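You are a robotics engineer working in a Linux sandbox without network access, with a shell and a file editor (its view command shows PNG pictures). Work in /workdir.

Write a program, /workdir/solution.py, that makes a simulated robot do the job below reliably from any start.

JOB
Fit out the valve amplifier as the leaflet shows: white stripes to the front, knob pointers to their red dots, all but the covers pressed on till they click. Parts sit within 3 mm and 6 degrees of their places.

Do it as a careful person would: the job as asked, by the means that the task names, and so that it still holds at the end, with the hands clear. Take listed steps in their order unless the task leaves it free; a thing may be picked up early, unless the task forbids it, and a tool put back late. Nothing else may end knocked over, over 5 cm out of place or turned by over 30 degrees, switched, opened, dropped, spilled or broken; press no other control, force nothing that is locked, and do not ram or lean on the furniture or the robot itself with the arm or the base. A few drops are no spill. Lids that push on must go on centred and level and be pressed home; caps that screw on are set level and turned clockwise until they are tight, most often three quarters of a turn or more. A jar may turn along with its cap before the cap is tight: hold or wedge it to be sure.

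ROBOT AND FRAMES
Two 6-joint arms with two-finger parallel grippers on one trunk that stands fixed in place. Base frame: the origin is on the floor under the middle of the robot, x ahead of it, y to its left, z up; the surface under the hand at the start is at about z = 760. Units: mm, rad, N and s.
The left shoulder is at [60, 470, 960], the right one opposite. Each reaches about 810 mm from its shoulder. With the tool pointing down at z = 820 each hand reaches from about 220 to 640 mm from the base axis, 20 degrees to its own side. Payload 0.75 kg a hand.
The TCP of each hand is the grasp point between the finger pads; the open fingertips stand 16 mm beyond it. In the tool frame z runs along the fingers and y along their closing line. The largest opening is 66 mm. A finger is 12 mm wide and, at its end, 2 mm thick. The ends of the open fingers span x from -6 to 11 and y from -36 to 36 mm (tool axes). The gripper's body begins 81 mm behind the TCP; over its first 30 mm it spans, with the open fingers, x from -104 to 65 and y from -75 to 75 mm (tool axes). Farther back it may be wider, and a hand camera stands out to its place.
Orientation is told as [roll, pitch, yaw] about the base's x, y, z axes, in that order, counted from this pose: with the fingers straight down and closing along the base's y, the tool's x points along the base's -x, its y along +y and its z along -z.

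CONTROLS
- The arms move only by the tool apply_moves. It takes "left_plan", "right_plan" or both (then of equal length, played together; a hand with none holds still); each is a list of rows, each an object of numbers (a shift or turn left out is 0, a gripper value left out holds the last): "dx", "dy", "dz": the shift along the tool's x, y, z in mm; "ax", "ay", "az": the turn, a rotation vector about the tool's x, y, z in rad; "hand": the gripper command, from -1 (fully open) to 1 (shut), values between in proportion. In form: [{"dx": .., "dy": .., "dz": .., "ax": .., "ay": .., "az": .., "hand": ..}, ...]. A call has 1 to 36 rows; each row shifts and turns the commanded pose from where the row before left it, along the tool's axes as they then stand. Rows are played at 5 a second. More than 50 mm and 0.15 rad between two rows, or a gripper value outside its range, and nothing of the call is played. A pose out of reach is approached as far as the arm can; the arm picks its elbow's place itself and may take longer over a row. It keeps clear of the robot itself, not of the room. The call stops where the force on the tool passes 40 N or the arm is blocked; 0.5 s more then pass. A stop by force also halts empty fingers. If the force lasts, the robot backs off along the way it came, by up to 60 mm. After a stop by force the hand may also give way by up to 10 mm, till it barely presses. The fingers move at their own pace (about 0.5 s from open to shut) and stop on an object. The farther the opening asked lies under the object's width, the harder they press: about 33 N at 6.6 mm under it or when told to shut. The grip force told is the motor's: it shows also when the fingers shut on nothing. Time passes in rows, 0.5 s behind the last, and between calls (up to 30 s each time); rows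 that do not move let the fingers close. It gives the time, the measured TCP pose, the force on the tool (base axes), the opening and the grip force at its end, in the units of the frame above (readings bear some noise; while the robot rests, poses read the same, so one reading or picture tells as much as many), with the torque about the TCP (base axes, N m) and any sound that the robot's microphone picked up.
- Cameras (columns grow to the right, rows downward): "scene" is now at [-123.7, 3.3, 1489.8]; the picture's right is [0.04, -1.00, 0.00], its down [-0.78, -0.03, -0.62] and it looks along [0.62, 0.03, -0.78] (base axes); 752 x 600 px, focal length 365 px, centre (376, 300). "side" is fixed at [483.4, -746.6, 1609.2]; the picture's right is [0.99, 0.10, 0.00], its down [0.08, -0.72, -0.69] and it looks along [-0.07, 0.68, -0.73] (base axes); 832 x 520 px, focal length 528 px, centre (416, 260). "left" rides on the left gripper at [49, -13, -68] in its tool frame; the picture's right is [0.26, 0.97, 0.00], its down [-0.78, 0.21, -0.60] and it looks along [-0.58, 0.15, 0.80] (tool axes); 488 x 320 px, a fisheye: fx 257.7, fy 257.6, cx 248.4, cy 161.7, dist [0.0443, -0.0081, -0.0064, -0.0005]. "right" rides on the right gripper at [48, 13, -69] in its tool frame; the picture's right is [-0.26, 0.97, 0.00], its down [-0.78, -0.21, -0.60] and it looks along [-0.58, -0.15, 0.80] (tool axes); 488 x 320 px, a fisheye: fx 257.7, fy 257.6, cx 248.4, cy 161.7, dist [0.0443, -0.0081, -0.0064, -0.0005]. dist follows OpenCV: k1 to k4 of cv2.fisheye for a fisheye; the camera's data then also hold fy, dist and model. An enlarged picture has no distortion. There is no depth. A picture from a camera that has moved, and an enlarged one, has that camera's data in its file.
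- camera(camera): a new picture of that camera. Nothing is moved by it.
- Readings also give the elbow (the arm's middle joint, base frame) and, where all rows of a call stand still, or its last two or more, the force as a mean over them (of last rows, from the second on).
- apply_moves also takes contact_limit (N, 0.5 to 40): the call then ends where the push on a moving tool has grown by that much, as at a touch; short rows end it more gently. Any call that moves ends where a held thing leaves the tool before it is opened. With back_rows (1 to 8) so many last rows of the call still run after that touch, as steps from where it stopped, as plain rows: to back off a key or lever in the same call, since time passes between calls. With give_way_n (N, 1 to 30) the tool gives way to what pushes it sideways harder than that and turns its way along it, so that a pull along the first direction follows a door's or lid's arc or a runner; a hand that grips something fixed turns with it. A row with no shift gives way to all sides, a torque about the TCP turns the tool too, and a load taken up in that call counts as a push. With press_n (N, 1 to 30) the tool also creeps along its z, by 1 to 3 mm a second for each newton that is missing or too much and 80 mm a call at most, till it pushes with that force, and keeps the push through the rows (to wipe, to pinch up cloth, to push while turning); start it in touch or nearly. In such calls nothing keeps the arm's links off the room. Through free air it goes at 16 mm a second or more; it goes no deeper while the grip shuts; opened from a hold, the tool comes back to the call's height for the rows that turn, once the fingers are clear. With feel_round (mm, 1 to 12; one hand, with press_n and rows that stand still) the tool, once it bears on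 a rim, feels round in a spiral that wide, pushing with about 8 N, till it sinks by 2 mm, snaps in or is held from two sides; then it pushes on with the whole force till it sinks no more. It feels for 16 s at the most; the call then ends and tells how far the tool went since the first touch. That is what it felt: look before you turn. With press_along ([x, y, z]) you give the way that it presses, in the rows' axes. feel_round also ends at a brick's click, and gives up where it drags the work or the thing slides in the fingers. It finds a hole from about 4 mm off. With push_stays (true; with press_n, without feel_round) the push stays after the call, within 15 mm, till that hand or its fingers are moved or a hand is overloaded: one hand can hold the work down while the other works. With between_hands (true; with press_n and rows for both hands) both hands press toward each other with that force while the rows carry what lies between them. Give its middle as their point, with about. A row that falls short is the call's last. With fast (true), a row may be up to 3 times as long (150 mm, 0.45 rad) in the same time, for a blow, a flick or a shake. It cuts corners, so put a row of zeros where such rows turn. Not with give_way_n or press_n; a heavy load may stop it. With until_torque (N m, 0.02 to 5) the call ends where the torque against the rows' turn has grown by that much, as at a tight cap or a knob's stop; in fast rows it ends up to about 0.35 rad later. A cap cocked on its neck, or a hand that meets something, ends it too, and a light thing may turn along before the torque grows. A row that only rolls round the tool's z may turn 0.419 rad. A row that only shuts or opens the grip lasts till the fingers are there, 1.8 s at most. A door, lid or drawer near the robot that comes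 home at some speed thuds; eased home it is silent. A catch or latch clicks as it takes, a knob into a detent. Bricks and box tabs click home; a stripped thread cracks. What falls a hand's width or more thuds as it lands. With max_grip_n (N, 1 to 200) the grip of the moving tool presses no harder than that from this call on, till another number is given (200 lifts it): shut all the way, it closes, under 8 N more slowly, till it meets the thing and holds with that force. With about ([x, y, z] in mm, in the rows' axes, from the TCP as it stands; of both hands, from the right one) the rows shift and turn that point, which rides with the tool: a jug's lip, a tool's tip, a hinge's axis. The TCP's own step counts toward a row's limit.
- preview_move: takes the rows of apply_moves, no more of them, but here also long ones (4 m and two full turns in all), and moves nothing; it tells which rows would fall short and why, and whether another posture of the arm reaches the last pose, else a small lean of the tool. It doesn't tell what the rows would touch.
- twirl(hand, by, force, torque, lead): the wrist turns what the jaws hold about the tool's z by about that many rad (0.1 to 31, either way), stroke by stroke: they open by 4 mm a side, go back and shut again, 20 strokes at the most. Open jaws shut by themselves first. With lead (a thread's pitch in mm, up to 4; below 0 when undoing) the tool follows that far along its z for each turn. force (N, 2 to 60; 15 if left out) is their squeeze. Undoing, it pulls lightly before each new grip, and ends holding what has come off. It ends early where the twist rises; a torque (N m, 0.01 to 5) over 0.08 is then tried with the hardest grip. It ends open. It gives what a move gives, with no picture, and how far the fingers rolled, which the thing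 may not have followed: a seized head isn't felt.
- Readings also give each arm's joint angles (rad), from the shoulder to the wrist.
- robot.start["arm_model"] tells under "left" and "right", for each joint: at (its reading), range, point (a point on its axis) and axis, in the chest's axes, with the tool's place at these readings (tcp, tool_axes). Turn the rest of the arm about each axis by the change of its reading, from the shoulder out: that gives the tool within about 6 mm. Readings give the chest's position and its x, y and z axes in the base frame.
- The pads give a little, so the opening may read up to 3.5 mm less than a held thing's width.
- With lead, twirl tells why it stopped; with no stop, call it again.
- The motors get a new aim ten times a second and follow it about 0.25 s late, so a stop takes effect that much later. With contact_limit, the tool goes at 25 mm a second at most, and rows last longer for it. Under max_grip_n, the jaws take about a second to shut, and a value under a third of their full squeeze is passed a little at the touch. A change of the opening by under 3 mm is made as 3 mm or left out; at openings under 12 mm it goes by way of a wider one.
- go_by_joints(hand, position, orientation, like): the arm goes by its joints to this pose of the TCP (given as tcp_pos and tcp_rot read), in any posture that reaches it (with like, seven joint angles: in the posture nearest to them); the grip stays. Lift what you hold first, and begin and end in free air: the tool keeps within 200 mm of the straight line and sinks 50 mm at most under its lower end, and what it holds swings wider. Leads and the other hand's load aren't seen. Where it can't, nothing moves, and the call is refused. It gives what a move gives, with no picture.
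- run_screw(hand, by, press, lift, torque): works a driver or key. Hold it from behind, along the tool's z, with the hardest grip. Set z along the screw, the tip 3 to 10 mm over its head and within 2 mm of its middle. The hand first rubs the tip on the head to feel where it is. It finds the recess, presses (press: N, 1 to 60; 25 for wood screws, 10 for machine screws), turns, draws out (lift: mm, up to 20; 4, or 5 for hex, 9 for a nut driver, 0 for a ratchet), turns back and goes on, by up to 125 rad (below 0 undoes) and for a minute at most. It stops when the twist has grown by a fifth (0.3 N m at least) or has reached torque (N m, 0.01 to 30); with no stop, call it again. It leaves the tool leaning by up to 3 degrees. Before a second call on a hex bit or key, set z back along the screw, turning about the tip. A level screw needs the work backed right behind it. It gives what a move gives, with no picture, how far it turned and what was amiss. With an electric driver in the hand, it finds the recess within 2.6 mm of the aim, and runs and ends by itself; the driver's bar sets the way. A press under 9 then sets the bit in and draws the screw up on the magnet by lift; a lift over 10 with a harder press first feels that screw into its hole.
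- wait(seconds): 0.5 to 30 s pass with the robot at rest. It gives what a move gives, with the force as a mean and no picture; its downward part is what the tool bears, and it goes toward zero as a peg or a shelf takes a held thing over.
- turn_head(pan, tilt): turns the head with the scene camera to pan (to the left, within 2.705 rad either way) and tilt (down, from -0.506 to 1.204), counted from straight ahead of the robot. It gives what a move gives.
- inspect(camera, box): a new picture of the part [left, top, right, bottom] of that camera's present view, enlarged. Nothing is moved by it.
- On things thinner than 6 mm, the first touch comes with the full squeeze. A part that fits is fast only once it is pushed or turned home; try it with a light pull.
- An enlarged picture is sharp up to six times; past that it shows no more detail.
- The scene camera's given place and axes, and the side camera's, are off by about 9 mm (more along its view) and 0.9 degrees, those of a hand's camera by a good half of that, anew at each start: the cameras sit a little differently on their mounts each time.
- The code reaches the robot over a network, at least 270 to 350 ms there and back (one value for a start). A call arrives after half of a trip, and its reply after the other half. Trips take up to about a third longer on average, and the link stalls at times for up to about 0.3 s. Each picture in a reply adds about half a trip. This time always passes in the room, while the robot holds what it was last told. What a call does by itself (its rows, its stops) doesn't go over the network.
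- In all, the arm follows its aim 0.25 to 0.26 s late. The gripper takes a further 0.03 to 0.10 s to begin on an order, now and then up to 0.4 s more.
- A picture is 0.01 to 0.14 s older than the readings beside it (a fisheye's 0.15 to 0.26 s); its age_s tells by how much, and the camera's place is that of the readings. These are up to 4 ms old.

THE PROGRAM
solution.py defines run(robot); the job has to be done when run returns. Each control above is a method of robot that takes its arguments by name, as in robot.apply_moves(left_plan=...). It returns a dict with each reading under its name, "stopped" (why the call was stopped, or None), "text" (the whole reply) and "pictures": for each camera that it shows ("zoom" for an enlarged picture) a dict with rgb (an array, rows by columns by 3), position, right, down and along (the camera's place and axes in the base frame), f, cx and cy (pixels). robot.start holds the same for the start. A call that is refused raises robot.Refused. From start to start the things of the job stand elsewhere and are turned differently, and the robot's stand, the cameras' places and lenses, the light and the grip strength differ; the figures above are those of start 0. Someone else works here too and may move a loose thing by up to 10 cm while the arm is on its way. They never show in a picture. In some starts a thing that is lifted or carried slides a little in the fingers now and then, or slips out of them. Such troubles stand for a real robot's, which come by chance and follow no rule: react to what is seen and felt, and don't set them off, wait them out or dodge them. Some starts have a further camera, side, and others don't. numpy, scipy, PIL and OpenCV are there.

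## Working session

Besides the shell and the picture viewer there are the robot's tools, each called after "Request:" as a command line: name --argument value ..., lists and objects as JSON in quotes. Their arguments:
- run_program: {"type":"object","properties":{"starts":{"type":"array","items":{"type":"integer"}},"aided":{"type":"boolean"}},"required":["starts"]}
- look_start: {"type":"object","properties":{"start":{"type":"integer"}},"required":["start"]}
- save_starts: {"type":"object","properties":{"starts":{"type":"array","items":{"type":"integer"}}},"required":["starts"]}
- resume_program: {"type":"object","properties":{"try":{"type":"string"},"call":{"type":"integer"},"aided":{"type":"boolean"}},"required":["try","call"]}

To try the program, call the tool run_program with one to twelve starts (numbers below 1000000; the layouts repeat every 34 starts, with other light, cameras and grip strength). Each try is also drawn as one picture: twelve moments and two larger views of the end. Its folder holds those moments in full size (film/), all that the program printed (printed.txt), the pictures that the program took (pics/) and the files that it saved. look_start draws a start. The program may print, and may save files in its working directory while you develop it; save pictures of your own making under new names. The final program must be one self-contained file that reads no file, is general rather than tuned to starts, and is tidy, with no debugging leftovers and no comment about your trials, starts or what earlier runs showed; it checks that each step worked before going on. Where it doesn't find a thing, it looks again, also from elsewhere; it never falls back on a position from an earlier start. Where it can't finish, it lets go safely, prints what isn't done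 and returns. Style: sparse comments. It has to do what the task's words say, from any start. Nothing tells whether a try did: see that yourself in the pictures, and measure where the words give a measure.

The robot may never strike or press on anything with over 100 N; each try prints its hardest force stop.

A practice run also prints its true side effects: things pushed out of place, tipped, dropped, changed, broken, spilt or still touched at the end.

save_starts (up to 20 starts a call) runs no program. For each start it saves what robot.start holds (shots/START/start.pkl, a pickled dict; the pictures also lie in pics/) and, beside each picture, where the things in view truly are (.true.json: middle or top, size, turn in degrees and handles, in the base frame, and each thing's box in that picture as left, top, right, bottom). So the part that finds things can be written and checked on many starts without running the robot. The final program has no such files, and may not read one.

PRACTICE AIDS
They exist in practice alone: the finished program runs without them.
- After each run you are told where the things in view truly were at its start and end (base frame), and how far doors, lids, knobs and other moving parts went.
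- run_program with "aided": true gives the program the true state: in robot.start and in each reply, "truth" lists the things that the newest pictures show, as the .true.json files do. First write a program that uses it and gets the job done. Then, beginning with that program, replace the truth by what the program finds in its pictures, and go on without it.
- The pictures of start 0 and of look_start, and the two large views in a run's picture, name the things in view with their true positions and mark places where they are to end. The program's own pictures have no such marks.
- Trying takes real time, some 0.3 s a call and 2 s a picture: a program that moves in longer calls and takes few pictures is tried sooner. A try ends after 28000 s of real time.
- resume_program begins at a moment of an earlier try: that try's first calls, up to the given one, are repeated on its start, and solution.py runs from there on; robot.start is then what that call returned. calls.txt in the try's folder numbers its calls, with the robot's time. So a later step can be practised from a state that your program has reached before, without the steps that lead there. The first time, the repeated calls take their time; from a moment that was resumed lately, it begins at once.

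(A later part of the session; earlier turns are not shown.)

```bash
cd /workdir && cat src/f_plan.py src/g_rig.py
```

```text
# ---------------------------------------------------------------- planning

Slot = namedtuple("Slot", "kind pose entry")
Grasps = namedtuple("Grasps", "poses costs")
Plan = namedtuple("Plan", "cost arm grasps meeting")

FACING_FRONT = shift(z=-12) @ turn(2, PI)
STEPS = [[Slot(kind, shift(*p) @ seat, entry) for p in places] for kind, places, seat, entry in (
    (COVER, TRANSFORMERS, shift(), 43),
    (CAPACITOR, SOCKETS[[2, 0]], FACING_FRONT, 12),
    (RECTIFIER, SOCKETS[[1]], FACING_FRONT, 12),
    (POWER, SOCKETS[[6, 5, 4, 3]], FACING_FRONT, 12),
    (DRIVER, SOCKETS[[8, 7]], FACING_FRONT, 12),
    (KNOB, SHAFTS, shift(z=2), 12),
    (SHIELD, SOCKETS[[7, 8]], shift(z=-13), 58))]

BEYOND_WORK_AREA = [block(shift(), (270, 600), (-900, 900), (0, 330)),
                    block(shift(), (60, 300), (430, 800), (0, 200)),
                    block(shift(), (80, 300), (-800, -480), (0, 90))]
PAD_X = 3.5
PLAY = {"pick": 13, "tight pick": 7, "place": 7, "handover": 13}
STAND_OFF = 55.0
HANDOVER_COST = 5.0

# Where the pads may lie: height on the part, and least and most degrees between the tool and a grasp from the top.
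HOLDS = {COVER: ((34, 0, 120), (14, 60, 180)),
         CAPACITOR: ((20, 45, 180), (31, 0, 180), (42, 0, 135), (53, 0, 120)),
         RECTIFIER: ((19, 90, 180), (50, 30, 150), (63, 0, 135), (77, 0, 120)),
         POWER: ((19, 45, 180), (39, 30, 135), (53, 0, 135), (66, 0, 120)),
         DRIVER: ((19, 45, 180), (37, 0, 105), (44, 0, 120)),
         KNOB: ((9, 0, 180),),
         SHIELD: ((13, 60, 180), (28, 30, 180), (42, 0, 150), (56, 0, 120))}


def opening_for(kind, purpose):
    return min(FULL_OPENING, 2 * kind.radius + PLAY[purpose])


@lru_cache
def all_grasps(kind):
    """Tool poses in the part's frame."""
    rows = np.array([(about, side, height, tilt, depth)
                     for about in range(0, 360, 90 if kind is COVER else 15)
                     for side in ((-13, 0, 13) if kind is COVER else (0,))
                     for height, least, most in HOLDS[kind]
                     for tilt in range(-165, 181, 15) if least <= abs(tilt) <= most
                     for depth in ((6, 11) if 30 < abs(tilt) < 150 or kind is KNOB else (8,))], float)
    about, side, height, tilt, depth = rows.T
    poses = turn(2, np.radians(about)) @ shift(side, 0, height) @ turn(1, PI - np.radians(tilt)) @ shift(-PAD_X, 0, -depth)
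    return Grasps(poses, 0.8 * (depth > 10) + abs(side) / 20)


@lru_cache
def gripper_cloud(opening, sweep=0):
    fingers, *body, _ = gripper_solids(shift(), opening, sweep)
    points = np.concatenate([fingers.surface(11)] + [solid.surface(17) for solid in body])
    return points, np.clip(-points[:, 2] / 25, 0, 4)


def clearance(arm, q, opening, solids, floor=MAT_Z, load=np.zeros((0, 3)), limit=12.0):
    """For each posture, how far the hand, its load and the forearm keep from the solids and the table."""
    links = arm.links(q + arm.offsets)
    tool = arm.base @ links[-1]
    points, margins = gripper_cloud(round(opening))
    points = apply(tool, np.r_[points, load])
    gaps = np.minimum(distance_to(solids, points, limit + 4), points[..., 2] - floor) - np.r_[margins, np.zeros(len(load))]
    spine = np.concatenate([apply(tool, np.arange(-200, -140, 25)[:, None] * Z),
                            apply(arm.base @ links[2], np.arange(0, 301, 30)[:, None] * Z)], 1)
    return np.minimum(gaps.min(1), np.minimum(distance_to(solids, spine, limit + 50), spine[..., 2] - floor).min(1) - 50)


def tightness(gap, least):
    return np.where(gap < least, np.inf, (np.maximum(least + 5 - gap, 0) / 2) ** 2)


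def awkwardness(q):
    margin = joint_margin(q)
    return np.where(margin < 0, np.inf, (np.maximum(0.25 - margin, 0) / 0.2) ** 2)


def way_out(tool):
    """The steepest way up that leaves a part between the open fingers untouched."""
    across = tool[..., :3, 1]
    return unit(Z - across[..., 2:] * across)


def moved(pose, offset):
    return shift(*np.moveaxis(offset, -1, 0)) @ pose


def access_costs(arm, tools, lift, opening, solids, floor):
    """What it costs to come down to these tool poses."""
    up = way_out(tools)
    low, high = arm.joints_for(tools), arm.joints_for(moved(tools, lift * up))
    costs = np.maximum(awkwardness(low), awkwardness(high))
    costs[(abs(low - high).max(1) > 0.8) | (tools[:, 2, 2] > 0.05) | (up[:, 2] < 0.8)] = np.inf
    for rise in (0, 12):
        open_ = np.flatnonzero(costs < np.inf)
        if len(open_):
            q = arm.joints_for(moved(tools[open_], rise * up[open_]))
            costs[open_] += tightness(clearance(arm, q, opening, solids, floor, limit=7), 0.7) * (0.3 if rise else 0.7)
    return costs


def pick_costs(arm, part, grasps, solids, purpose):
    tools = part.pose @ grasps
    lowest = min(solid.surface(6)[:, 2].min() for solid in part.solids())
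    costs = access_costs(arm, tools, 40, opening_for(part.kind, purpose), solids, MAT_Z if lowest > 3 else 0)
    return costs + 1.5 * (1 + tools[:, 2, 2]) + 6 * tools[:, 2, 1] ** 2 + 2.5 * (purpose == "tight pick")


def pick_options(arm, part, solids):
    poses, costs = all_grasps(part.kind)
    if part.kind is not COVER and not part.upright:
        poses = turn(2, np.arctan2(part.pose[2, 1], part.pose[2, 0])) @ poses
    costs = costs + np.minimum(*(pick_costs(arm, part, poses, solids, purpose) for purpose in ("pick", "tight pick")))
    return Grasps(poses[costs < np.inf], costs[costs < np.inf])


def seat_poses(slot):
    count = {COVER: 4, SHIELD: 24}.get(slot.kind, 1)
    return slot.pose @ turn(2, np.arange(count) * 2 * PI / count)


def hidden_by_hand(tools, opening, points, eye):
    """For each tool pose, whether the hand hides each of the points from the eye."""
    rays = points[..., None, :] + unit(eye - points)[..., None, :] * RAY_STEPS[2:29, None]
    local = apply(inverse(tools), rays.reshape(*rays.shape[:-3], -1, 3))
    return (distance_to(gripper_solids(shift(), opening), local, 5.0) < 1).reshape(len(tools), *rays.shape[-3:-1]).any(2)


def hands_cost(kind, first, second):
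    """What it costs for the two hands to hold the part at once, for each pair of grasps."""
    relative = inverse(first)[:, None] @ second
    facing = relative[..., 2, 2]
    width = 2 * kind.radius
    sweep = opening_for(kind, "handover") - width
    points, margins = gripper_cloud(width, sweep)
    solids = gripper_solids(shift(), width, sweep)
    gaps = np.where(facing < 0.3, 12.0, 0)
    for chosen in (points[:, 2] > -10, points[:, 2] <= -10):
        for poses in (relative, inverse(relative)):
            open_ = gaps >= 3
            found = distance_to(solids, apply(poses[open_], points[chosen]), 22.0) - 3 * margins[chosen]
            gaps[open_] = np.minimum(gaps[open_], found.min(1))
    return HANDOVER_COST + tightness(gaps, 3) + 0.7 * (1 + facing)


def shortlist(grasps, count, rng):
    best = np.argsort(grasps.costs + 3 * rng.random(len(grasps.costs)))[:count]
    best = best[grasps.costs[best] < np.inf]
    return Grasps(grasps.poses[best], grasps.costs[best])


def cheapest_chain(layers, links):
    totals, choices = layers[0].costs, []
    for link, layer in zip(links, layers[1:]):
        choices.append((totals[:, None] + link).argmin(0))
        totals = (totals[:, None] + link).min(0) + layer.costs
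    chain = [totals.argmin()]
    for choice in choices[::-1]:
        chain.insert(0, choice[chain[0]])
    return totals.min(), chain


class Planner:
    """Finds the grasps, and the handovers between them, that bring a part to one slot."""

    def __init__(self, arms, slot, solids, eye, rng):
        self.arms, self.slot, self.kind, self.solids, self.eye, self.rng = arms, slot, slot.kind, solids, eye, rng
        count = 5000
        middle = (arms[0].base[1, 3] + arms[1].base[1, 3]) / 2
        self.aloft = shift(*rng.uniform([-70, middle - 130, 170], [70, middle + 130, 310], (count, 3)).T)
        self.aloft[:, :3, :3] = Rotation.from_quat(rng.normal(size=(count, 4))).as_matrix()
        self.aloft = self.aloft @ shift(z=-self.kind.length / 2)
        self.endings = {}

    def other(self, arm):
        return self.arms[arm is self.arms[0]]

    def seat_costs(self, arm, tools):
        kind, slot = self.kind, self.slot
        costs = access_costs(arm, tools, slot.entry + 18, opening_for(kind, "place"), self.solids, MAT_Z)
        costs += (2 if kind is COVER else 4) * np.arccos(np.clip(-tools[:, 2, 2], -1, 1)) ** 2
        open_ = costs < np.inf
        if open_.any():
            front = slot.pose[:3, 3] + (kind.radius + 1) * circle(PI + np.array([-0.9, -0.2, 0.2, 0.9])) + 15 * Z
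            costs[open_] += 4 * hidden_by_hand(tools[open_], 2 * kind.radius, front, self.eye).mean(1)
        return costs

    def place_costs(self, arm, grasps):
        """The cost of each grasp for each of the ways that the part may sit."""
        tools = (seat_poses(self.slot) @ grasps[:, None]).reshape(-1, 4, 4)
        _, first, same = np.unique(tools.reshape(-1, 16).round(2) + 0.0, axis=0, return_index=True, return_inverse=True)
        return self.seat_costs(arm, tools[first])[same.ravel()].reshape(len(grasps), -1)

    def ending(self, arm):
        if arm not in self.endings:
            poses, costs = all_grasps(self.kind)
            self.endings[arm] = Grasps(poses, costs + self.place_costs(arm, poses).min(1))
        return self.endings[arm]

    def meeting(self, giver, held, taker, grasp):
        """A pose of the part in the air at which both hands can hold it."""
        hands, costs = [], self.aloft[:, 2, 3] / 100
        for arm, tool in ((giver, held), (taker, grasp)):
            near, far = (arm.joints_for(self.aloft @ tool @ shift(z=-back)) for back in (0, STAND_OFF))
            costs = costs + awkwardness(near) + awkwardness(far) + 0.25 * abs(near[:, 3]) + 0.1 * abs(near[:, 5])
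            costs[abs(near - far).max(1) > 0.6] = np.inf
            hands.append((arm, near, far))
        best = np.argsort(costs)[:60]
        best = best[costs[best] < np.inf]
        for arm, near, far in hands:
            for q in (near, far):
                if len(best):
                    best = best[clearance(arm, q[best], FULL_OPENING, self.solids, limit=26) > 25]
        for i in best:
            if clearance(taker, hands[1][1][[i]], FULL_OPENING, arm_solids(giver, hands[0][1][i]), limit=31)[0] > 30:
                return self.aloft[i]
        return None

    def direct(self, arm, start):
        costs = start.costs + self.place_costs(arm, start.poses).min(1)
        return Plan(costs.min(), arm, [start.poses[costs.argmin()]], None)

    def relay(self, arm, start, handovers):
        hands = [arm, self.other(arm)] * 2
        size = 80 if handovers == 1 else 25
        layers = [shortlist(start, size, self.rng),
                  *(shortlist(all_grasps(self.kind), 150, self.rng) for _ in range(handovers - 1)),
                  shortlist(self.ending(hands[handovers]), size if len(start.costs) > 1 or handovers > 1 else 2000, self.rng)]
        if len(layers[-1].costs):
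            links = [hands_cost(self.kind, a.poses, b.poses) for a, b in zip(layers, layers[1:])]
            for _ in range(40):
                cost, chain = cheapest_chain(layers, links)
                if cost == np.inf:
                    break
                grasps = [layer.poses[i] for layer, i in zip(layers, chain)]
                for k in reversed(range(handovers)):
                    meeting = self.meeting(hands[k], grasps[k], hands[k + 1], grasps[k + 1])
                    if meeting is None:
                        links[k][chain[k], chain[k + 1]] = np.inf
                        break
                else:
                    return Plan(cost, arm, grasps, meeting)
        return Plan(np.inf, arm, [], None)

    def plan(self, starts, keyed):
        """starts holds, for each arm, the grasps that it may begin with."""
        starts = {arm: start for arm, start in starts.items() if len(start.costs)}
        best = Plan(np.inf, None, [], None)
        for handovers in range(0 if keyed else 1, 4):
            for arm, start in starts.items():
                if best.cost > start.costs.min() + handovers * (HANDOVER_COST + 1):
                    plan = self.relay(arm, start, handovers) if handovers else self.direct(arm, start)
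                    best = plan if plan.cost < best.cost else best
        return best if best.cost < np.inf else None

    def showing(self, arm, held):
        """A posture in which the scene camera sees the side of the held part where its mark should be."""
        height, normal = (self.kind.length + 1, Z) if self.kind is KNOB else (19, X)
        spots = apply(self.aloft, height * Z + (9 if self.kind is KNOB else 16) * circle(np.array([-0.5, -0.2, 0, 0.2, 0.5])))
        facing = (unit(self.eye - spots[:, 2]) * (self.aloft[:, :3, :3] @ normal)).sum(1)
        q = arm.joints_for(self.aloft @ held)
        costs = awkwardness(q) + 0.5 * abs(q - arm.q).max(1) + np.where(facing > 0.6, -4 * facing, np.inf)
        best = np.argsort(costs)[:120]
        costs = costs[best] + 6 * hidden_by_hand(self.aloft[best] @ held, 2 * self.kind.radius, spots[best], self.eye).mean(1)
        costs[clearance(arm, q[best], FULL_OPENING, self.solids, limit=36) < 35] = np.inf
        return q[best[costs.argmin()]] if costs.min() < np.inf else None


def joint_line(arm, a, b, stride=32.0):
    poses = arm.pose_at(np.linspace(a, b, 9))
    length = norm(np.diff(poses[:, :3, 3], axis=0)).sum()
    swing = sum(norm(nudge_of(step)[3:]) for step in inverse(poses[:-1]) @ poses[1:])
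    return np.linspace(a, b, int(max(length / stride, swing / 12.5, abs(b - a).max() / 0.13)) + 2)[1:]


def route(arm, goal, opening, solids, load):
    """Joint angles that lead up, across and down to the goal, as low as is safe; None if there is no such way."""
    def gaps(q):
        return clearance(arm, q, opening, solids, load=load, limit=17)

    def column(q):
        path = arm.joints_for(shift(z=np.arange(0, 281, 20)) @ arm.pose_at(q))
        path[0] = q
        free = gaps(path)
        sound = (joint_margin(path) > -0.1) & (free > min(free[0] - 1.5, 6))
        sound[1:] &= abs(np.diff(path, axis=0)).max(1) < 0.4
        top = np.argmin(np.r_[True, sound[1:], False])
        return path, np.flatnonzero(free[:top] > min(16, free[:top].max() - 1))

    (rise, exits), (fall, entries) = column(arm.q), column(goal)
    pairs = sorted(((i, j) for i in exits.tolist() for j in entries.tolist()), key=lambda pair: sum(pair) + max(pair))
    raised = np.array([(arm.q[0] + goal[0]) / 2, -0.35, 1.45, *(arm.q[3:] + goal[3:]) / 2])
    for vias in ([], [raised], [np.r_[arm.q[0], raised[1:3], arm.q[3:]], np.r_[goal[0], raised[1:3], goal[3:]]]):
        for i, j in pairs:
            corners = [rise[i], *vias, fall[j]]
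            across = np.concatenate([joint_line(arm, a, b) for a, b in zip(corners, corners[1:])])
            free = gaps(np.r_[rise[[i]], (np.r_[rise[[i]], across[:-1]] + across) / 2, across])
            if free.min() > min(16, free[0] - 1, free[-1] - 1):
                return np.concatenate([rise[1:i + 1], rise[[i] * (i > 0)], across, fall[[j] * (j > 0)], fall[:j][::-1]])
    return None


# ---------------------------------------------------------------- moving and looking

TABLE_Z = 760.0
PARK = np.array([-0.1, -0.45, 1.9, 0, 1.55, 0])
# Azimuth, tilt and spin of the tool, and its distance from the chassis.
CALIBRATION_VIEWS = ((0, 0.15, 0, 200), (0.6, 0.45, -0.3, 150), (0.2, 0.5, -1.5, 150), (-0.3, 0.75, -2.6, 170),
                     (-0.6, 0.6, -0.6, 130), (-0.7, 0.3, 0.4, 130), (-0.1, 0.5, 1.5, 130), (0, 0.6, 0, 200))


class Setback(Exception):
    """A step did not work out; the part is tried again."""


class Rig:
    """The robot, with its arms and cameras calibrated against the chassis."""

    def __init__(self, robot):
        self.robot = robot
        self.arms = [Arm(name, robot.start) for name in ("left", "right")]
        self.rng = np.random.default_rng(1)
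        self.loose, self.fitted, self.rings = [], [], []
        self.scene = None
        self.clicked = False

    def other(self, arm):
        return self.arms[arm is self.arms[0]]

    def things(self, but=None):
        return CHASSIS + self.rings + [s for part in self.loose + self.fitted if part is not but for s in part.solids()]

    def obstacles(self, but=None):
        return self.things(but) + BEYOND_WORK_AREA

    def take(self, reply):
        for arm in self.arms:
            arm.read(reply)
        heard = [line for line in reply["text"].splitlines() if line.startswith("heard")]
        self.clicked |= any("snap" in line or "click" in line for line in heard)
        return reply

    def play(self, arm, rows, **options):
        """Plays the rows and tells whether they ran to their end."""
        for first in range(0, len(rows), 36):
            reply = self.take(self.robot.apply_moves(**{arm.name + "_plan": rows[first:first + 36]}, **options))
            if reply["stopped"]:
                arm.aim = arm.q
                return False
        return True

    def follow(self, arm, path, free=True, **options):
        before = arm.q if len(path) < 3 else path[-3]
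        done = self.play(arm, arm.rows(arm.aims_along(path)), **options)
        if done and free:
            self.note_servo(arm, before, path)  #dbg
            arm.learn_lag(before)
        return done

    def glide(self, arm, pose, stride=8.0, **options):
        start = arm.pose
        way = nudge_of(inverse(start) @ pose)
        count = int(max(norm(way[:3]) / stride, norm(way[3:]) / 6)) + 2
        path = arm.joints_for(np.array([start @ nudge(way * (i + 1) / count) for i in range(count)]))
        if abs(np.diff(np.r_[[arm.q], path], axis=0)).max() > 0.6:
            raise Setback("the wrist cannot follow")
        return self.follow(arm, path, **options)

    def settle(self, arm, pose, point=np.zeros(3), within=0.8, weights=(1, 1, 0.5), tries=3):
        """Repeats a short move until this point of the tool is where it should be."""
        for _ in range(tries):
            if norm((apply(arm.pose, point) - apply(pose, point)) * weights) < within:
                break
            self.glide(arm, pose)
        self.say("settled", _, apply(arm.pose, point) - apply(pose, point))  #dbg

    def grip(self, arm, opening):
        self.play(arm, [{"hand": float(1 - 2 * opening / FULL_OPENING)}])

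    def body(self, arm):
        load = arm.part.kind.solids(arm.pose @ arm.hold) if arm.part else []
        return gripper_solids(arm.pose, arm.width + 2) + arm_solids(arm, arm.q) + load

    def travel(self, arm, q):
        load = [s.surface(9) for s in arm.part.kind.solids(arm.hold)] if arm.part else [np.zeros((0, 3))]
        path = route(arm, q, arm.width + 2, self.obstacles() + self.body(self.other(arm)), np.concatenate(load))
        if path is None:
            raise Setback("no free way")
        if not self.follow(arm, path) or abs(arm.q - q).max() > 0.15:
            raise Setback("the arm was stopped on its way")

    def park(self, arm):
        if abs(arm.q - PARK).max() > 0.1:
            self.travel(arm, PARK)

    def look(self, arm=None, at=None, size=None):
        """A picture from this arm's camera or else the scene camera; enlarged if a place and a size are given."""
        lens, name = (arm.lens, arm.name) if arm else (self.scene, "scene")
        if arm:
            lens.pose = arm.pose @ arm.mount
        if at is None:
            picture = self.robot.camera(camera=name)["pictures"][name]
        else:
            half = min(size / 2 / norm(at - lens.pose[:3, 3]) * lens.focal[0], lens.size[1] / 2)
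            half = half * (np.ones(2) if arm else lens.size / lens.size[1])
            middle = np.clip(lens.project(at), half, lens.size - half)
            box = [int(edge) for edge in np.r_[middle - half, middle + half]]
            picture = self.robot.inspect(camera=name, box=box)["pictures"]["zoom"]
        view = View(picture)
        view.pose, view.camera = lens.pose, name
        for each in self.arms:
            hand = gripper_solids(each.pose, each.width + 2)
            view.robot += hand[:1] if each is arm else hand + arm_solids(each, each.q)
        self.note_view(view, picture)  #dbg
        return view

    def start_up(self):
        for arm in self.arms:
            arm.aim = arm.aims_along([PARK])[0]
            pose = arm.shoulder @ arm.links(arm.aim)[-1]
            angles = Rotation.from_matrix(pose[:3, :3] @ TOOL_DOWN).as_euler("xyz")
            self.take(self.robot.go_by_joints(hand=arm.name, position=pose[:3, 3].tolist(), orientation=angles.tolist(),
                                              like=np.insert(arm.aim, 2, 0).tolist()))
        to_chassis = self.find_chassis()
        for arm in self.arms:
            arm.base = to_chassis @ arm.shoulder
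        for arm in self.arms:
            self.calibrate_arm(arm)

    def find_chassis(self):
        """Locates the scene camera and returns the rough pose of the robot's base."""
        for pan in (0.0, 0.3, -0.3):
            self.take(self.robot.turn_head(pan=pan, tilt=0.9))
            self.scene = View(self.robot.camera(camera="scene")["pictures"]["scene"])
            ahead = np.array([430, 600 * pan, TABLE_Z + SOCKET_Z])
            match = match_sockets(socket_candidates(self.look(None, ahead, 450), ahead, (200, 290)), 1000)
            if match is None:
                continue
            model, spots = (points[:, :2] @ [1, 1j] for points in match)
            yaw = np.angle(np.vdot(model - model.mean(), spots - spots.mean()))
            origin = spots.mean() - np.exp(1j * yaw) * model.mean()
            to_chassis = inverse(shift(origin.real, origin.imag, TABLE_Z) @ turn(2, yaw))
            self.scene.pose = to_chassis @ self.scene.told
            view = self.look(None, SOCKET_Z * Z, 220)
            if locate_camera(view):
                self.scene.pose = view.pose
                return to_chassis
        raise Setback("the amplifier was not found")

    def calibrate_arm(self, arm):
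        base, mount, sightings = arm.base, arm.mount, []
        outward = turn(2, np.arctan2(-base[1, 3], -base[0, 3])) @ turn(1, -np.arange(0, 0.7, 0.05))
        for azimuth, tilt, spin, distance in CALIBRATION_VIEWS:
            tools = outward @ turn(2, azimuth * arm.side) @ turn(1, PI - tilt) @ turn(2, spin * arm.side)
            sight = (tools @ arm.mount)[:, :3, :3] @ unit(np.array([0, -0.25, 1]))
            distances = np.maximum(distance, 110 / np.maximum(-sight[:, 2:], 0.3))
            postures = arm.joints_for(moved(tools, SOCKET_Z * Z - sight * distances))
            postures = postures[joint_margin(postures) > 0]
            if len(postures) and self.follow(arm, joint_line(arm, arm.q, postures[0])):
                view = self.look(arm)
                if marks := locate_camera(view):
                    sightings.append((arm.q, view, *marks))
                    calibrate(arm, sightings, base, mount)
        self.follow(arm, joint_line(arm, arm.q, PARK))
        self.say("cal", len(sightings), calibrate(arm, sightings, base, mount))  #dbg
        if len(sightings) < 4:
            raise Setback(f"the {arm.name} camera did not see the amplifier")

    def viewpoint(self, arm, eye, target):
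        along = unit(target - eye)
        right = unit(np.cross(along, Y))
        cameras = frame(np.c_[right, np.cross(along, right), along], eye) @ turn(2, np.arange(48) * PI / 24) @ turn(0, -0.2)
        q = arm.joints_for(cameras @ inverse(arm.mount))
        costs = abs(q[:, 3]) + 0.4 * abs(q[:, 5]) + awkwardness(q)
        costs[clearance(arm, q, arm.width, self.obstacles(), floor=110, limit=31) < 30] = np.inf
        return q[costs.argmin()] if costs.min() < np.inf else None

    def look_around(self, arm, target, eyes):
        views = []
        self.park(self.other(arm))
        for eye in eyes:
            q = self.viewpoint(arm, target + np.multiply(eye, [1, arm.side, 1]), target)
            if q is not None:
                self.travel(arm, q)
                if arm.width < FULL_OPENING - 4:
                    self.grip(arm, FULL_OPENING)
                views.append(self.look(arm))
        self.park(arm)
        return views
```

```bash
cd /workdir && cat src/h_job.py dev/debug.py dev/e6.py dev/lib.py dev/fake.py dev/kin.py
```

```text
# ---------------------------------------------------------------- the job

SURVEY_EYES = ((-60, 150, 280), (120, 20, 300), (0, 0, 310), (90, -150, 280), (-130, -120, 270))
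PAD = shift(PAD_X, 0, 8)


class Job(Rig):
    def survey_views(self):
        for arm in self.arms:
            self.park(arm)
        views = [self.look(None, np.array([10, y, 30.0]), 360) for y in (330, 0, -300)]
        for arm in self.arms:
            views += self.look_around(arm, np.array([0, 280 * arm.side, 20.0]), SURVEY_EYES)
        return views

    def measure(self, part, cameras, axes, spread):
        """Fits the part to new pictures; cameras maps each arm (None: the scene) to how far it may be off."""
        views = []
        for arm, slack in cameras.items():
            views.append(self.look(arm, part.centre, 0.6 * part.kind.length + 60 if arm else 200))
            views[-1].slack = slack
        solids = self.things(part)
        for wider in (1, 2.5):
            fit = fit_edges(part.kind, part.pose, views, solids, axes, wider * np.array(spread))
            self.note_fit(part, fit, views)  #dbg
            if fit.share > 0.3:
                return adopt_fit(part, fit, solids)
        return None

    def holding(self, arm, kind):
        return abs(arm.width + 1.5 - 2 * kind.radius) < 3.5 or kind is RECTIFIER and 26 < arm.width < 36

    def check_hold(self, arm):
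        """Measures how the part lies in the hand; tells whether its mark was seen."""
        part = arm.part
        if not self.holding(arm, part.kind):
            raise Setback("the part slipped out")
        part.pose = arm.pose @ arm.hold
        marked = self.measure(part, {arm: 1.0, None: 0.2}, arm.pose @ PAD, (2, 1.5, 2, 2, 5, 2))
        if marked is None:
            raise Setback("the part is not where the hand took it")
        arm.hold = inverse(arm.pose) @ part.pose
        return marked

    def pick(self, arm, part, grasp):
        solids = self.obstacles(part)
        purpose = min(("pick", "tight pick"), key=lambda each: pick_costs(arm, part, grasp[None], solids, each)[0])
        tool = part.pose @ grasp
        top = max(solid.surface(6)[:, 2].max() for solid in part.solids())
        up = way_out(tool)
        self.park(self.other(arm))
        self.grip(arm, opening_for(part.kind, purpose))
        self.travel(arm, arm.joints_for(moved(tool, up * max(35, top - tool[2, 3] + 28))))
        before = part.pose
        spread = (3, 3, 1, 1, 1, 5) if part.upright else (3, 3, 1, 3, 3, 6)
        if self.measure(part, {arm: 0.1, None: 2.0}, shift(*part.centre), spread) is None:
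            raise Setback("the part is no longer there")
        change = axis_change(part.kind, before, part.pose)
        if norm((change @ tool - tool)[:3, 3]) > 6:
            self.say("moved", (change @ tool - tool)[:3, 3])  #dbg
            return
        tool = change @ tool
        self.glide(arm, moved(tool, up * max(12, top - tool[2, 3] + 19)))
        self.glide(arm, tool, 6, contact_limit=22)
        self.say("pick", purpose, nudge_of(inverse(tool) @ arm.pose))  #dbg
        if norm((arm.pose - tool)[:3, 3]) < 5:
            self.settle(arm, tool, within=1.3, tries=2)
            self.grip(arm, 0)
        self.say("width", arm.width)  #dbg
        if not self.holding(arm, part.kind):
            self.grip(arm, opening_for(part.kind, purpose))
            self.glide(arm, moved(arm.pose, 45 * up))
            raise Setback("the grasp failed")
        self.loose.remove(part)
        arm.part, arm.hold = part, centred(part.kind, inverse(arm.pose) @ part.pose)
        self.glide(arm, moved(arm.pose, 30 * Z), 6)
        self.check_hold(arm)

    def hand_over(self, giver, grasp, meeting):
        part, taker = giver.part, self.other(giver)
        opening = opening_for(part.kind, "handover")
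        self.park(taker)
        self.travel(giver, giver.joints_for(meeting @ inverse(giver.hold)))
        self.grip(taker, opening)
        self.travel(taker, taker.joints_for(meeting @ grasp @ shift(z=-STAND_OFF)))
        part.pose = giver.pose @ giver.hold
        if not self.holding(giver, part.kind):
            raise Setback("the part slipped out")
        if self.measure(part, {taker: 0.1, giver: 1.5, None: 1.5}, giver.pose @ PAD, (2, 2, 2, 2, 5, 2)) is None:
            raise Setback("the part is not where the hand took it")
        giver.hold = inverse(giver.pose) @ part.pose
        tool = axis_change(part.kind, meeting, part.pose) @ meeting @ grasp
        self.glide(taker, tool @ shift(z=-28))
        self.glide(taker, tool, 6, contact_limit=22)
        self.say("meet", nudge_of(inverse(tool) @ taker.pose))  #dbg
        if norm((taker.pose - tool)[:3, 3]) < 7:
            self.settle(taker, tool, within=1.3, weights=1, tries=2)
            self.grip(taker, 0)
        self.say("widths", giver.width, taker.width)  #dbg
        keeper, leaver = (taker, giver) if self.holding(taker, part.kind) else (giver, taker)
        hold = centred(part.kind, inverse(keeper.pose) @ giver.pose @ giver.hold)
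        keeper.part, keeper.hold, leaver.part = part, hold, None
        self.grip(leaver, opening)
        self.glide(leaver, leaver.pose @ shift(z=-STAND_OFF))
        self.park(leaver)
        self.check_hold(keeper)

    def press(self, arm, forces):
        """Pushes the held part straight down with growing force until it clicks."""
        start, trim = arm.pose, 0
        for force in forces:
            q = arm.joints_for(shift(z=arm.pose[2, 3] - start[2, 3]) @ start)
            trim = trim + 0.6 * (q - arm.q)
            strain = arm.strain(q, arm.hold[:3, 3], -force * Z)
            arm.heading = np.clip(strain / 0.003, -1, 1)
            aim = q + trim + strain - arm.lag(q, arm.heading)
            done = self.play(arm, arm.rows(np.linspace(arm.aim, aim, 4)[1:]) + [{}, {}])
            self.note_press(arm, force, start)  #dbg
            if self.clicked or not done or norm((arm.pose - start)[:2, 3]) > 5:
                break
        arm.heading = np.zeros(6)
        self.play(arm, arm.rows(np.linspace(arm.aim, arm.q - arm.lag(arm.q, 0), 4)[1:]))

    def place(self, arm, slot, seat):
        """Lowers the held part into its slot and presses it home; tells whether it is in."""
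        def tool(height):
            return shift(z=height) @ seat @ inverse(arm.hold)

        def height():
            return (arm.pose @ arm.hold)[2, 3] - seat[2, 3]

        part = arm.part
        self.park(self.other(arm))
        self.travel(arm, arm.joints_for(tool(slot.entry + 16)))
        self.clicked = False
        for attempt in range(8):
            if attempt % 2 == 0:
                self.check_hold(arm)
                if joint_margin(arm.joints_for(tool(slot.entry))) < -0.05 or not part.keyed:
                    return False
            self.glide(arm, tool(slot.entry + 6), 5)
            self.glide(arm, tool(slot.entry + 3))
            self.settle(arm, tool(slot.entry + 2.5), arm.hold[:3, 3], weights=(1, 1, 0.2))
            self.glide(arm, tool(slot.entry - 4.5), 2.5, free=False)
            self.say("probe", attempt, nudge_of(inverse(shift(z=slot.entry) @ seat) @ arm.pose @ arm.hold), arm.force)  #dbg
            if height() < slot.entry - 2.7:
                break
            self.glide(arm, tool(slot.entry + 12), 5)
        else:
            return False
        self.glide(arm, tool(1), 4, free=False, contact_limit=20)
        self.say("down", nudge_of(inverse(seat) @ arm.pose @ arm.hold), arm.force)  #dbg
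        if not self.clicked:
            self.press(arm, (4,) if part.kind is COVER else (7, 14, 20, 26, 32))
        self.grip(arm, opening_for(part.kind, "place"))
        arm.part, part.pose = None, seat
        self.fitted.append(part)
        self.glide(arm, moved(arm.pose, max(30, seat[2, 3] + part.kind.length - arm.pose[2, 3] + 28) * Z))
        self.say("PLACED", part.kind.name, self.clicked)  #dbg
        return True

    def choose(self, slot, last_slot):
        """The loose parts of the slot's kind, those first that suit it best."""
        planners = [Planner(self.arms, each, self.obstacles(), self.scene.pose[:3, 3], self.rng) for each in (slot, last_slot)]
        ranked = []
        for part in self.loose:
            if part.kind is slot.kind:
                starts = {arm: start for arm in self.arms if len((start := pick_options(arm, part, self.obstacles(part))).costs)}
                if starts:
                    here, there = (min(min(planner.direct(arm, start).cost, start.costs.min() + 8) for arm, start in starts.items())
                                   for planner in planners)
                    ranked.append((here - 0.8 * there + 3 * part.failures, part, starts))
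        for _, part, starts in sorted(ranked, key=lambda entry: entry[0]):
            if plan := planners[0].plan(starts, part.keyed):
                return part, plan, planners[0]
        raise Setback("no such part is within reach")

    def fit_slot(self, slot, last_slot):
        while not any(arm.part for arm in self.arms):
            part, plan, planner = self.choose(slot, last_slot)
            self.note_plan(part, plan)  #dbg
            self.pick(plan.arm, part, plan.grasps[0])
        for _ in range(7):
            arm = next(arm for arm in self.arms if arm.part)
            for _ in range(3):
                if not part.keyed and (q := planner.showing(arm, inverse(arm.hold))) is not None:
                    self.travel(arm, q)
                    self.check_hold(arm)
            held = inverse(arm.hold)[None]
            plan = planner.plan({arm: Grasps(held, np.zeros(1))}, part.keyed)
            if plan is None:
                raise Setback("no way to its place")
            self.note_plan(part, plan)  #dbg
            if plan.meeting is not None:
                self.hand_over(arm, plan.grasps[1], plan.meeting)
            elif self.place(arm, slot, seat_poses(slot)[planner.place_costs(arm, held).argmin()]):
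                return
        raise Setback("it would not go in")


def axis_change(kind, before, after):
    """The least motion that takes a part from one pose to another, ignoring a round part's spin."""
    if kind is COVER:
        return after @ inverse(before)
    swing = Rotation.from_rotvec(np.cross(before[:3, 2], after[:3, 2])).as_matrix()
    return frame(swing, after[:3, 3] - swing @ before[:3, 3])


def centred(kind, hold):
    """The pose that a part takes in the tool's frame as the fingers shut on it."""
    pivot = apply(hold, apply(inverse(hold), PAD[:3, 3]) * Z)
    if kind is COVER:
        face = hold[:3, abs(hold[1, :3]).argmax()]
        swing = np.cross(face * np.sign(face[1]), Y)
    else:
        swing = np.cross(hold[:3, 2], unit(hold[:3, 2] * [1, 0, 1]))
    return shift(*pivot * [1, 0, 1]) @ nudge(np.r_[0, 0, 0, 100 * swing]) @ shift(*-pivot) @ hold


import pickle,time,traceback
np.set_printoptions(suppress=True,linewidth=200)
def from_truth(views,truth,W):
    K={k.name:k for k in(COVER,CAPACITOR,RECTIFIER,POWER,DRIVER,KNOB,SHIELD)};parts=[];A=[];B=[]
    truth=[t for t in truth if t['name'] in K]
    for t in sorted(truth,key=lambda t:(t['tilt']>30,t['size'][2])):
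        k=K[t['name']];c=apply(W,t['centre'])
        if A:
            w=1/(norm(np.array(A)-c)+50)**2;c=c+w@(np.array(B)-A)/w.sum()*[1,1,0]
        vs=[v for v in views if v.inside(v.project(c),15) and (v.dist is None or norm(v.pose[:3,3]-c)<520)];S=CHASSIS+[s for p in parts for s in p.solids()]
        if t['tilt']<30:
            f=fit_edges(k,shift(*c)@turn(2,np.radians(t['yaw']))@shift(z=-k.length/2),vs,S,shift(*c),np.array([4,4,1,1,1,3.]))
        else:
            fs=[fit_edges(k,shift(*c)@turn(2,h)@turn(1,np.radians(t['tilt']))@shift(z=-k.length/2),vs[:4],S,shift(*c),np.array([2,2,1,2,2,12.])) for h in np.arange(16)*PI/8]
            f=max(fs,key=lambda f:f.share);f=fit_edges(k,f.pose,vs,S,shift(*c),np.array([2,2,1,3,3,5.]))
        p=Part(k,f.pose);adopt_fit(p,f,S);p.share=f.share;p.truth=t;parts.append(p)
        if t['tilt']<30:A.append(apply(W,t['centre']));B.append(p.centre)
    return parts
class Spy:
    def __init__(s,robot,job):s.r=robot;s.job=job;s.start=robot.start;s.Refused=robot.Refused;s.last=robot.start;s.truth=robot.start.get('truth')
    def __getattr__(s,n):
        def f(**k):
            r=getattr(s.r,n)(**k)
            if 't' in r:s.last=r
            if r.get('truth'):s.truth=r['truth']
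            if n in('apply_moves','go_by_joints'):
                ex=[l for l in r['text'].split('\n') if not l.startswith(('t:','left_','right_','chest','head','stops so far','left joints','right joints'))]
                if ex:s.job.say('TEXT',*ex)
            return r
        return f
class Debug(Job):
    def __init__(s,robot):
        s.f=open('notes.txt','w');s.log=[];s.fits=[];s.servo=[];s.presses=[];s.extra={};s.t0=time.process_time()
        super().__init__(Spy(robot,s))
    def say(s,*a):
        print(' '.join(f"[{s.robot.last['t']:.0f}|{time.process_time()-s.t0:.0f}] {' '.join(str(np.round(x,2 if np.size(x)==1 else 1) if isinstance(x,(np.ndarray,float,np.floating)) else x) for x in a)}".split()),file=s.f,flush=True)
    def note_view(s,v,pic):
        pic=dict(pic);pic['jpg']=cv2.imencode('.jpg',pic.pop('rgb'),[cv2.IMWRITE_JPEG_QUALITY,96,cv2.IMWRITE_JPEG_SAMPLING_FACTOR,cv2.IMWRITE_JPEG_SAMPLING_FACTOR_444])[1];v.n=len(s.log)
        s.log.append(dict(cam=v.camera,tag=[f.name for f in traceback.extract_stack()[-6:-2]],t=s.robot.last['t'],pic=pic,pose=v.pose,tools=[b.pose for b in s.arms],qs=[b.q for b in s.arms],widths=[b.width for b in s.arms],truth=s.robot.truth))
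    def note_fit(s,part,fit,views):
        m=''
        if part.kind not in(COVER,SHIELD) and fit.count:
            sc,w=mark_contrast(part.kind,fit,s.things(part));m=f'mark {(sc.argmax()+180)%360-180} {sc.max():.2f}'
        s.say(' fit',len(s.fits),nudge_of(inverse(part.pose)@fit.pose),fit.share,fit.count,m,*[norm((p-fit.pose)[:3,3]) for p in fit.by_view.values()])
        s.fits.append(dict(kind=part.kind.name,start=part.pose,pose=fit.pose,views=[v.n for v in views],slack=[v.slack for v in views],by={v.n:p for v,p in fit.by_view.items()},others=[(p.kind.name,p.pose) for p in s.loose+s.fitted if p is not part]))
    def note_servo(s,a,before,path):
        s.servo.append(dict(arm=a.name,q=a.q,aim=a.aim,heading=a.heading,before=before,goal=path[-1],bias=a.bias.copy(),n=len(path),load=a.part and a.part.kind.name,F=a.force,T=s.robot.last[a.name+'_ft_torque']))
    def note_press(s,a,force,start):
        s.presses.append(dict(arm=a.name,q=a.q,aim=a.aim,heading=a.heading,bias=a.bias.copy(),force=force,F=a.force,T=s.robot.last[a.name+'_ft_torque'],hold=a.hold,start=start,pose=a.pose))
        s.say('  press',force,(a.pose-start)[:3,3],nudge_of(a.pose@inverse(start))[3:],'F',a.force)
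    def note_plan(s,part,plan):
        s.say('PLAN',part.kind.name,part.centre,'up' if part.upright else 'lying',part.keyed,plan.arm.name,plan.cost,*[f'h{apply(g,PAD[:3,3])[2]:.0f}/t{np.degrees(np.arccos(np.clip(-g[2,2],-1,1))):.0f}' for g in plan.grasps])
    def truthW(s):
        o=np.mean([a.base[:3,3]-a.shoulder[:3,3] for a in s.arms],0);return shift(o[0],o[1],-760)
    def save(s):
        pickle.dump(dict(log=s.log,fits=s.fits,servo=s.servo,presses=s.presses,W=s.truthW(),arms=[(a.base,a.offsets,a.mount) for a in s.arms],truth=s.robot.start.get('truth'),**s.extra),open('log.pkl','wb'))
def run(robot):
    s=Debug(robot)
    try:
        s.start_up();s.look();th=s.robot.truth;views=s.survey_views();s.loose=from_truth(views,th,s.truthW())
        s.extra['parts']=[(p.kind.name,p.pose,p.keyed,p.share,p.truth) for p in s.loose]
        for step in STEPS:
            for slot in step:
                try:s.fit_slot(slot,step[-1])
                except Setback as e:
                    s.say('SETBACK',slot.kind.name,e)
                    if any(a.part for a in s.arms):return
    except Exception:s.say(traceback.format_exc());raise
    finally:s.save()
import glob,pickle,sys,os,time
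for f in sorted(glob.glob('/workdir/src/*.py'))+['/workdir/dev/debug.py']: exec(compile(open(f).read(),f,'exec'))
np.set_printoptions(precision=2,suppress=True,linewidth=200)
KINDS_BY={k.name:k for k in(COVER,CAPACITOR,RECTIFIER,POWER,DRIVER,KNOB,SHIELD)}
START0=pickle.load(open('/workdir/shots/0/start.pkl','rb'))
class Entry(dict):
    def __missing__(e,k):
        assert k=='v',k
        if 'jpg' in e['pic']:e['pic']['rgb']=cv2.imdecode(e['pic']['jpg'],1)
        v=e['v']=View(e['pic']);v.pose=e['pose'];v.camera=e['cam']
        for a,T,w,q in zip(e['A'],e['tools'],e['widths'],e['qs']):
            h=gripper_solids(T,w+2);v.robot+=h[:1] if a.name==e['cam'] else h+arm_solids(a,q)
        return v
def load(run):
    D=pickle.load(open(f'/workdir/runs/{run}/log.pkl','rb'));D['A']=[Arm(n,START0) for n in('left','right')]
    for a,x in zip(D['A'],D['arms']):a.base,a.offsets,a.mount=x;a.q=a.aim=PARK
    D['log']=[Entry(e,A=D['A']) for e in D['log']]
    return D
def survey_of(D):return [e['v'] for e in D['log'] if e['tag']=='survey' or 'survey_views' in e['tag']]
def sheet(ims,n,name,w=None):
    if w:ims=[cv2.resize(i,(w,int(w*i.shape[0]/i.shape[1])),interpolation=cv2.INTER_AREA) for i in ims]
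    H=max(i.shape[0] for i in ims);W=max(i.shape[1] for i in ims)
    ims=[np.pad(i,((0,H-i.shape[0]),(0,W-i.shape[1]),(0,0))) for i in ims];ims+=[ims[0]*0]*(-len(ims)%n)
    cv2.imwrite('/workdir/v/'+name,np.vstack([np.hstack(ims[i:i+n]) for i in range(0,len(ims),n)])[:,:,::-1].clip(0,255).astype('u1'))
def overlay(v,items,solids=[],crop=None,out=400):
    im=v.rgb;o=np.zeros(2);k=1
    if crop is not None:
        c,size=crop;uv=v.project(c);h=size/2/norm(c-v.pose[:3,3])*v.focal[0];o=uv-h;k=out/2/h
        im=cv2.warpAffine(im,np.array([[k,0,-o[0]*k],[0,k,-o[1]*k]]),(out,out),flags=cv2.INTER_CUBIC)
    im=np.ascontiguousarray(im.clip(0,255).astype('u1'))
    for kind,pose in items:
        p=apply(pose,kind.outline(apply(inverse(pose),v.pose[:3,3]))[0]);p=p[in_sight(v,p,solids)]
        for u in (v.project(p)-o)*k:cv2.circle(im,tuple(int(x*8) for x in u),6,(0,255,0),-1,cv2.LINE_AA,3)
    return im
sys.path.insert(0,'/workdir/dev');import kin
def plot(series,w=620,h=330,title='',line=False):
    im=np.full((h,w,3),255,'u1');P=np.concatenate([np.c_[x,y] for x,y in series]);lo,hi=P.min(0),P.max(0);d=(hi-lo)*.06+1e-9;lo,hi=lo-d,hi+d
    f=lambda x,y:(int((x-lo[0])/(hi[0]-lo[0])*w),int(h-(y-lo[1])/(hi[1]-lo[1])*h))
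    for ax in(0,1):
        st=10**np.floor(np.log10((hi-lo)[ax]/3));st*=5 if (hi-lo)[ax]/st>20 else 2 if (hi-lo)[ax]/st>10 else 1
        for v in np.arange(np.ceil(lo[ax]/st),hi[ax]/st)*st:
            a,b=(f(v,lo[1]),f(v,hi[1])) if ax==0 else (f(lo[0],v),f(hi[0],v));cv2.line(im,a,b,(220,220,220));cv2.putText(im,f'{v:g}',(a[0]+1,a[1]-2),0,.35,(0,0,0))
    for (x,y),c in zip(series,[(220,0,0),(0,0,220),(0,160,0),(220,140,0),(160,0,160),(0,160,160),(0,0,0),(120,120,120)]*5):
        for i,p in enumerate(zip(x,y)):
            cv2.circle(im,f(*p),2,c,-1)
            if line and i:cv2.line(im,f(x[i-1],y[i-1]),f(*p),c)
    cv2.putText(im,title,(40,14),0,.5,(0,0,0));cv2.rectangle(im,(0,0),(w-1,h-1),(0,0,0));return im
exec(open('/workdir/dev/lib.py').read())
class FakeRobot:
    start=START0
    class Refused(Exception):pass
class Fake(Debug):
    """ideal kinematic robot for planner tests"""
    verbose=True
    def __init__(s,D,parts):
        super().__init__(FakeRobot);s.f=sys.stdout if s.verbose else open('/dev/null','w');s.arms=D['A'];s.loose=parts;s.scene=survey_of(D)[0];s.robot.last=dict(START0);s.stat=[]
    def say(s,*a):
        if a[0] in('PLAN','SETBACK','PLACED'):super().say(*a)
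    def note_servo(s,*a):pass
    def follow(s,arm,path,free=True,**k):
        s.robot.last['t']+=len(arm.rows(path))*.2+.9;arm.q=path[-1];return True
    def grip(s,arm,o):arm.width=o or 2*s.kind.radius-2
    def measure(s,part,*a):
        if not part.keyed and any(x.part for x in s.arms):part.keyed=True;part.pose=part.pose@turn(2,s.rng.uniform(-1,1))
        return True
    def press(s,*a):s.clicked=True
    def hand_over(s,*a):s.stat[-1]+='h';super().hand_over(*a)
    def place(s,arm,slot,seat):s.stat[-1]+=arm.name[0].upper()+str(int(round(np.degrees(np.arccos(np.clip(-arm.hold[2,2],-1,1))))));return super().place(arm,slot,seat)
    def go(s):
        for step in STEPS:
            for slot in step:
                s.kind=slot.kind;s.stat.append('')
                try:s.fit_slot(slot,step[-1])
                except Setback as e:
                    s.say('SETBACK',slot.kind.name,e);s.stat[-1]+='!'+str(e)
                    for a in s.arms:a.part=None;a.q=a.aim=PARK
            s.stat.append('|')
import numpy as np
from scipy.spatial.transform import Rotation as Rot
from x0 import *
SG={'left':1,'right':-1}
UP=np.array([59.55,0,300.]);FORE=300.;TOOL=199.7
def fk(h,q,full=False):
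    s=-SG[h];S=np.array([60,-470*s,960.])
    R=Rz(s*q[0])@Ry(q[1]);E=S+R@UP
    R=R@Ry(q[2]);W=E+R[:,2]*FORE
    R=R@Rz(s*q[3])@Ry(q[4])@Rz(s*q[5])
    return (W+R[:,2]*TOOL,R,E,W) if full else (W+R[:,2]*TOOL,R)
def ik(h,p,R):
    s=-SG[h];S=np.array([60,-470*s,960.]);d=p-R[:,2]*TOOL-S
    a=np.arctan2(d[1],d[0]);r=np.hypot(*d[:2]);L=np.linalg.norm(d);U=np.linalg.norm(UP);o=np.arctan2(UP[0],UP[2])
    b=np.arccos((L*L-U*U-FORE**2)/(2*U*FORE));g=np.arctan2(FORE*np.sin(b),U+FORE*np.cos(b))
    q1=np.arctan2(r,d[2])-g-o;q2=b+o
    M=(Rz(a)@Ry(q1+q2)).T@R
    return np.array([s*a,q1,q2,s*np.arctan2(M[1,2],M[0,2]),np.arccos(M[2,2]),s*np.arctan2(M[2,1],-M[2,0])])
def J(r,h): return np.array(r[h+'_joint angles'])[[0,1,3,4,5,6]]
def axes(h,q):
    s=-SG[h];S=np.array([60,-470*s,960.]);R=Rz(s*q[0]);a=[s*R[:,2],R[:,1],R[:,1]];R=R@Ry(q[1]);E=S+R@UP;R=R@Ry(q[2]);W=E+R[:,2]*FORE
    a.append(s*R[:,2]);R=R@Rz(s*q[3]);a.append(R[:,1]);R=R@Ry(q[4]);a.append(s*R[:,2]);R=R@Rz(s*q[5])
    return np.array(a),np.array([S,S,E,W,W,W]),R
def tau(h,q):
    a,P,R=axes(h,q);S,E,W=P[1],P[2],P[3]
    ms=[(1,.8,S+.7*(E-S)),(2,.32,E+.35*(W-E)),(3,.41,E+.85*(W-E)),(4,.11,W+45*R[:,2]),(5,.6,W+110*R[:,2]-25*R[:,0])]
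    return np.array([sum(a[j]@np.cross(c-P[j],[0,0,-9.81*m])/1000 for k,m,c in ms if k>=j) for j in range(6)])
def jac(h,q):
    a,P,R=axes(h,q);p=P[3]+R[:,2]*TOOL
    return np.c_[np.cross(a,p-P)/1000,a].T
```

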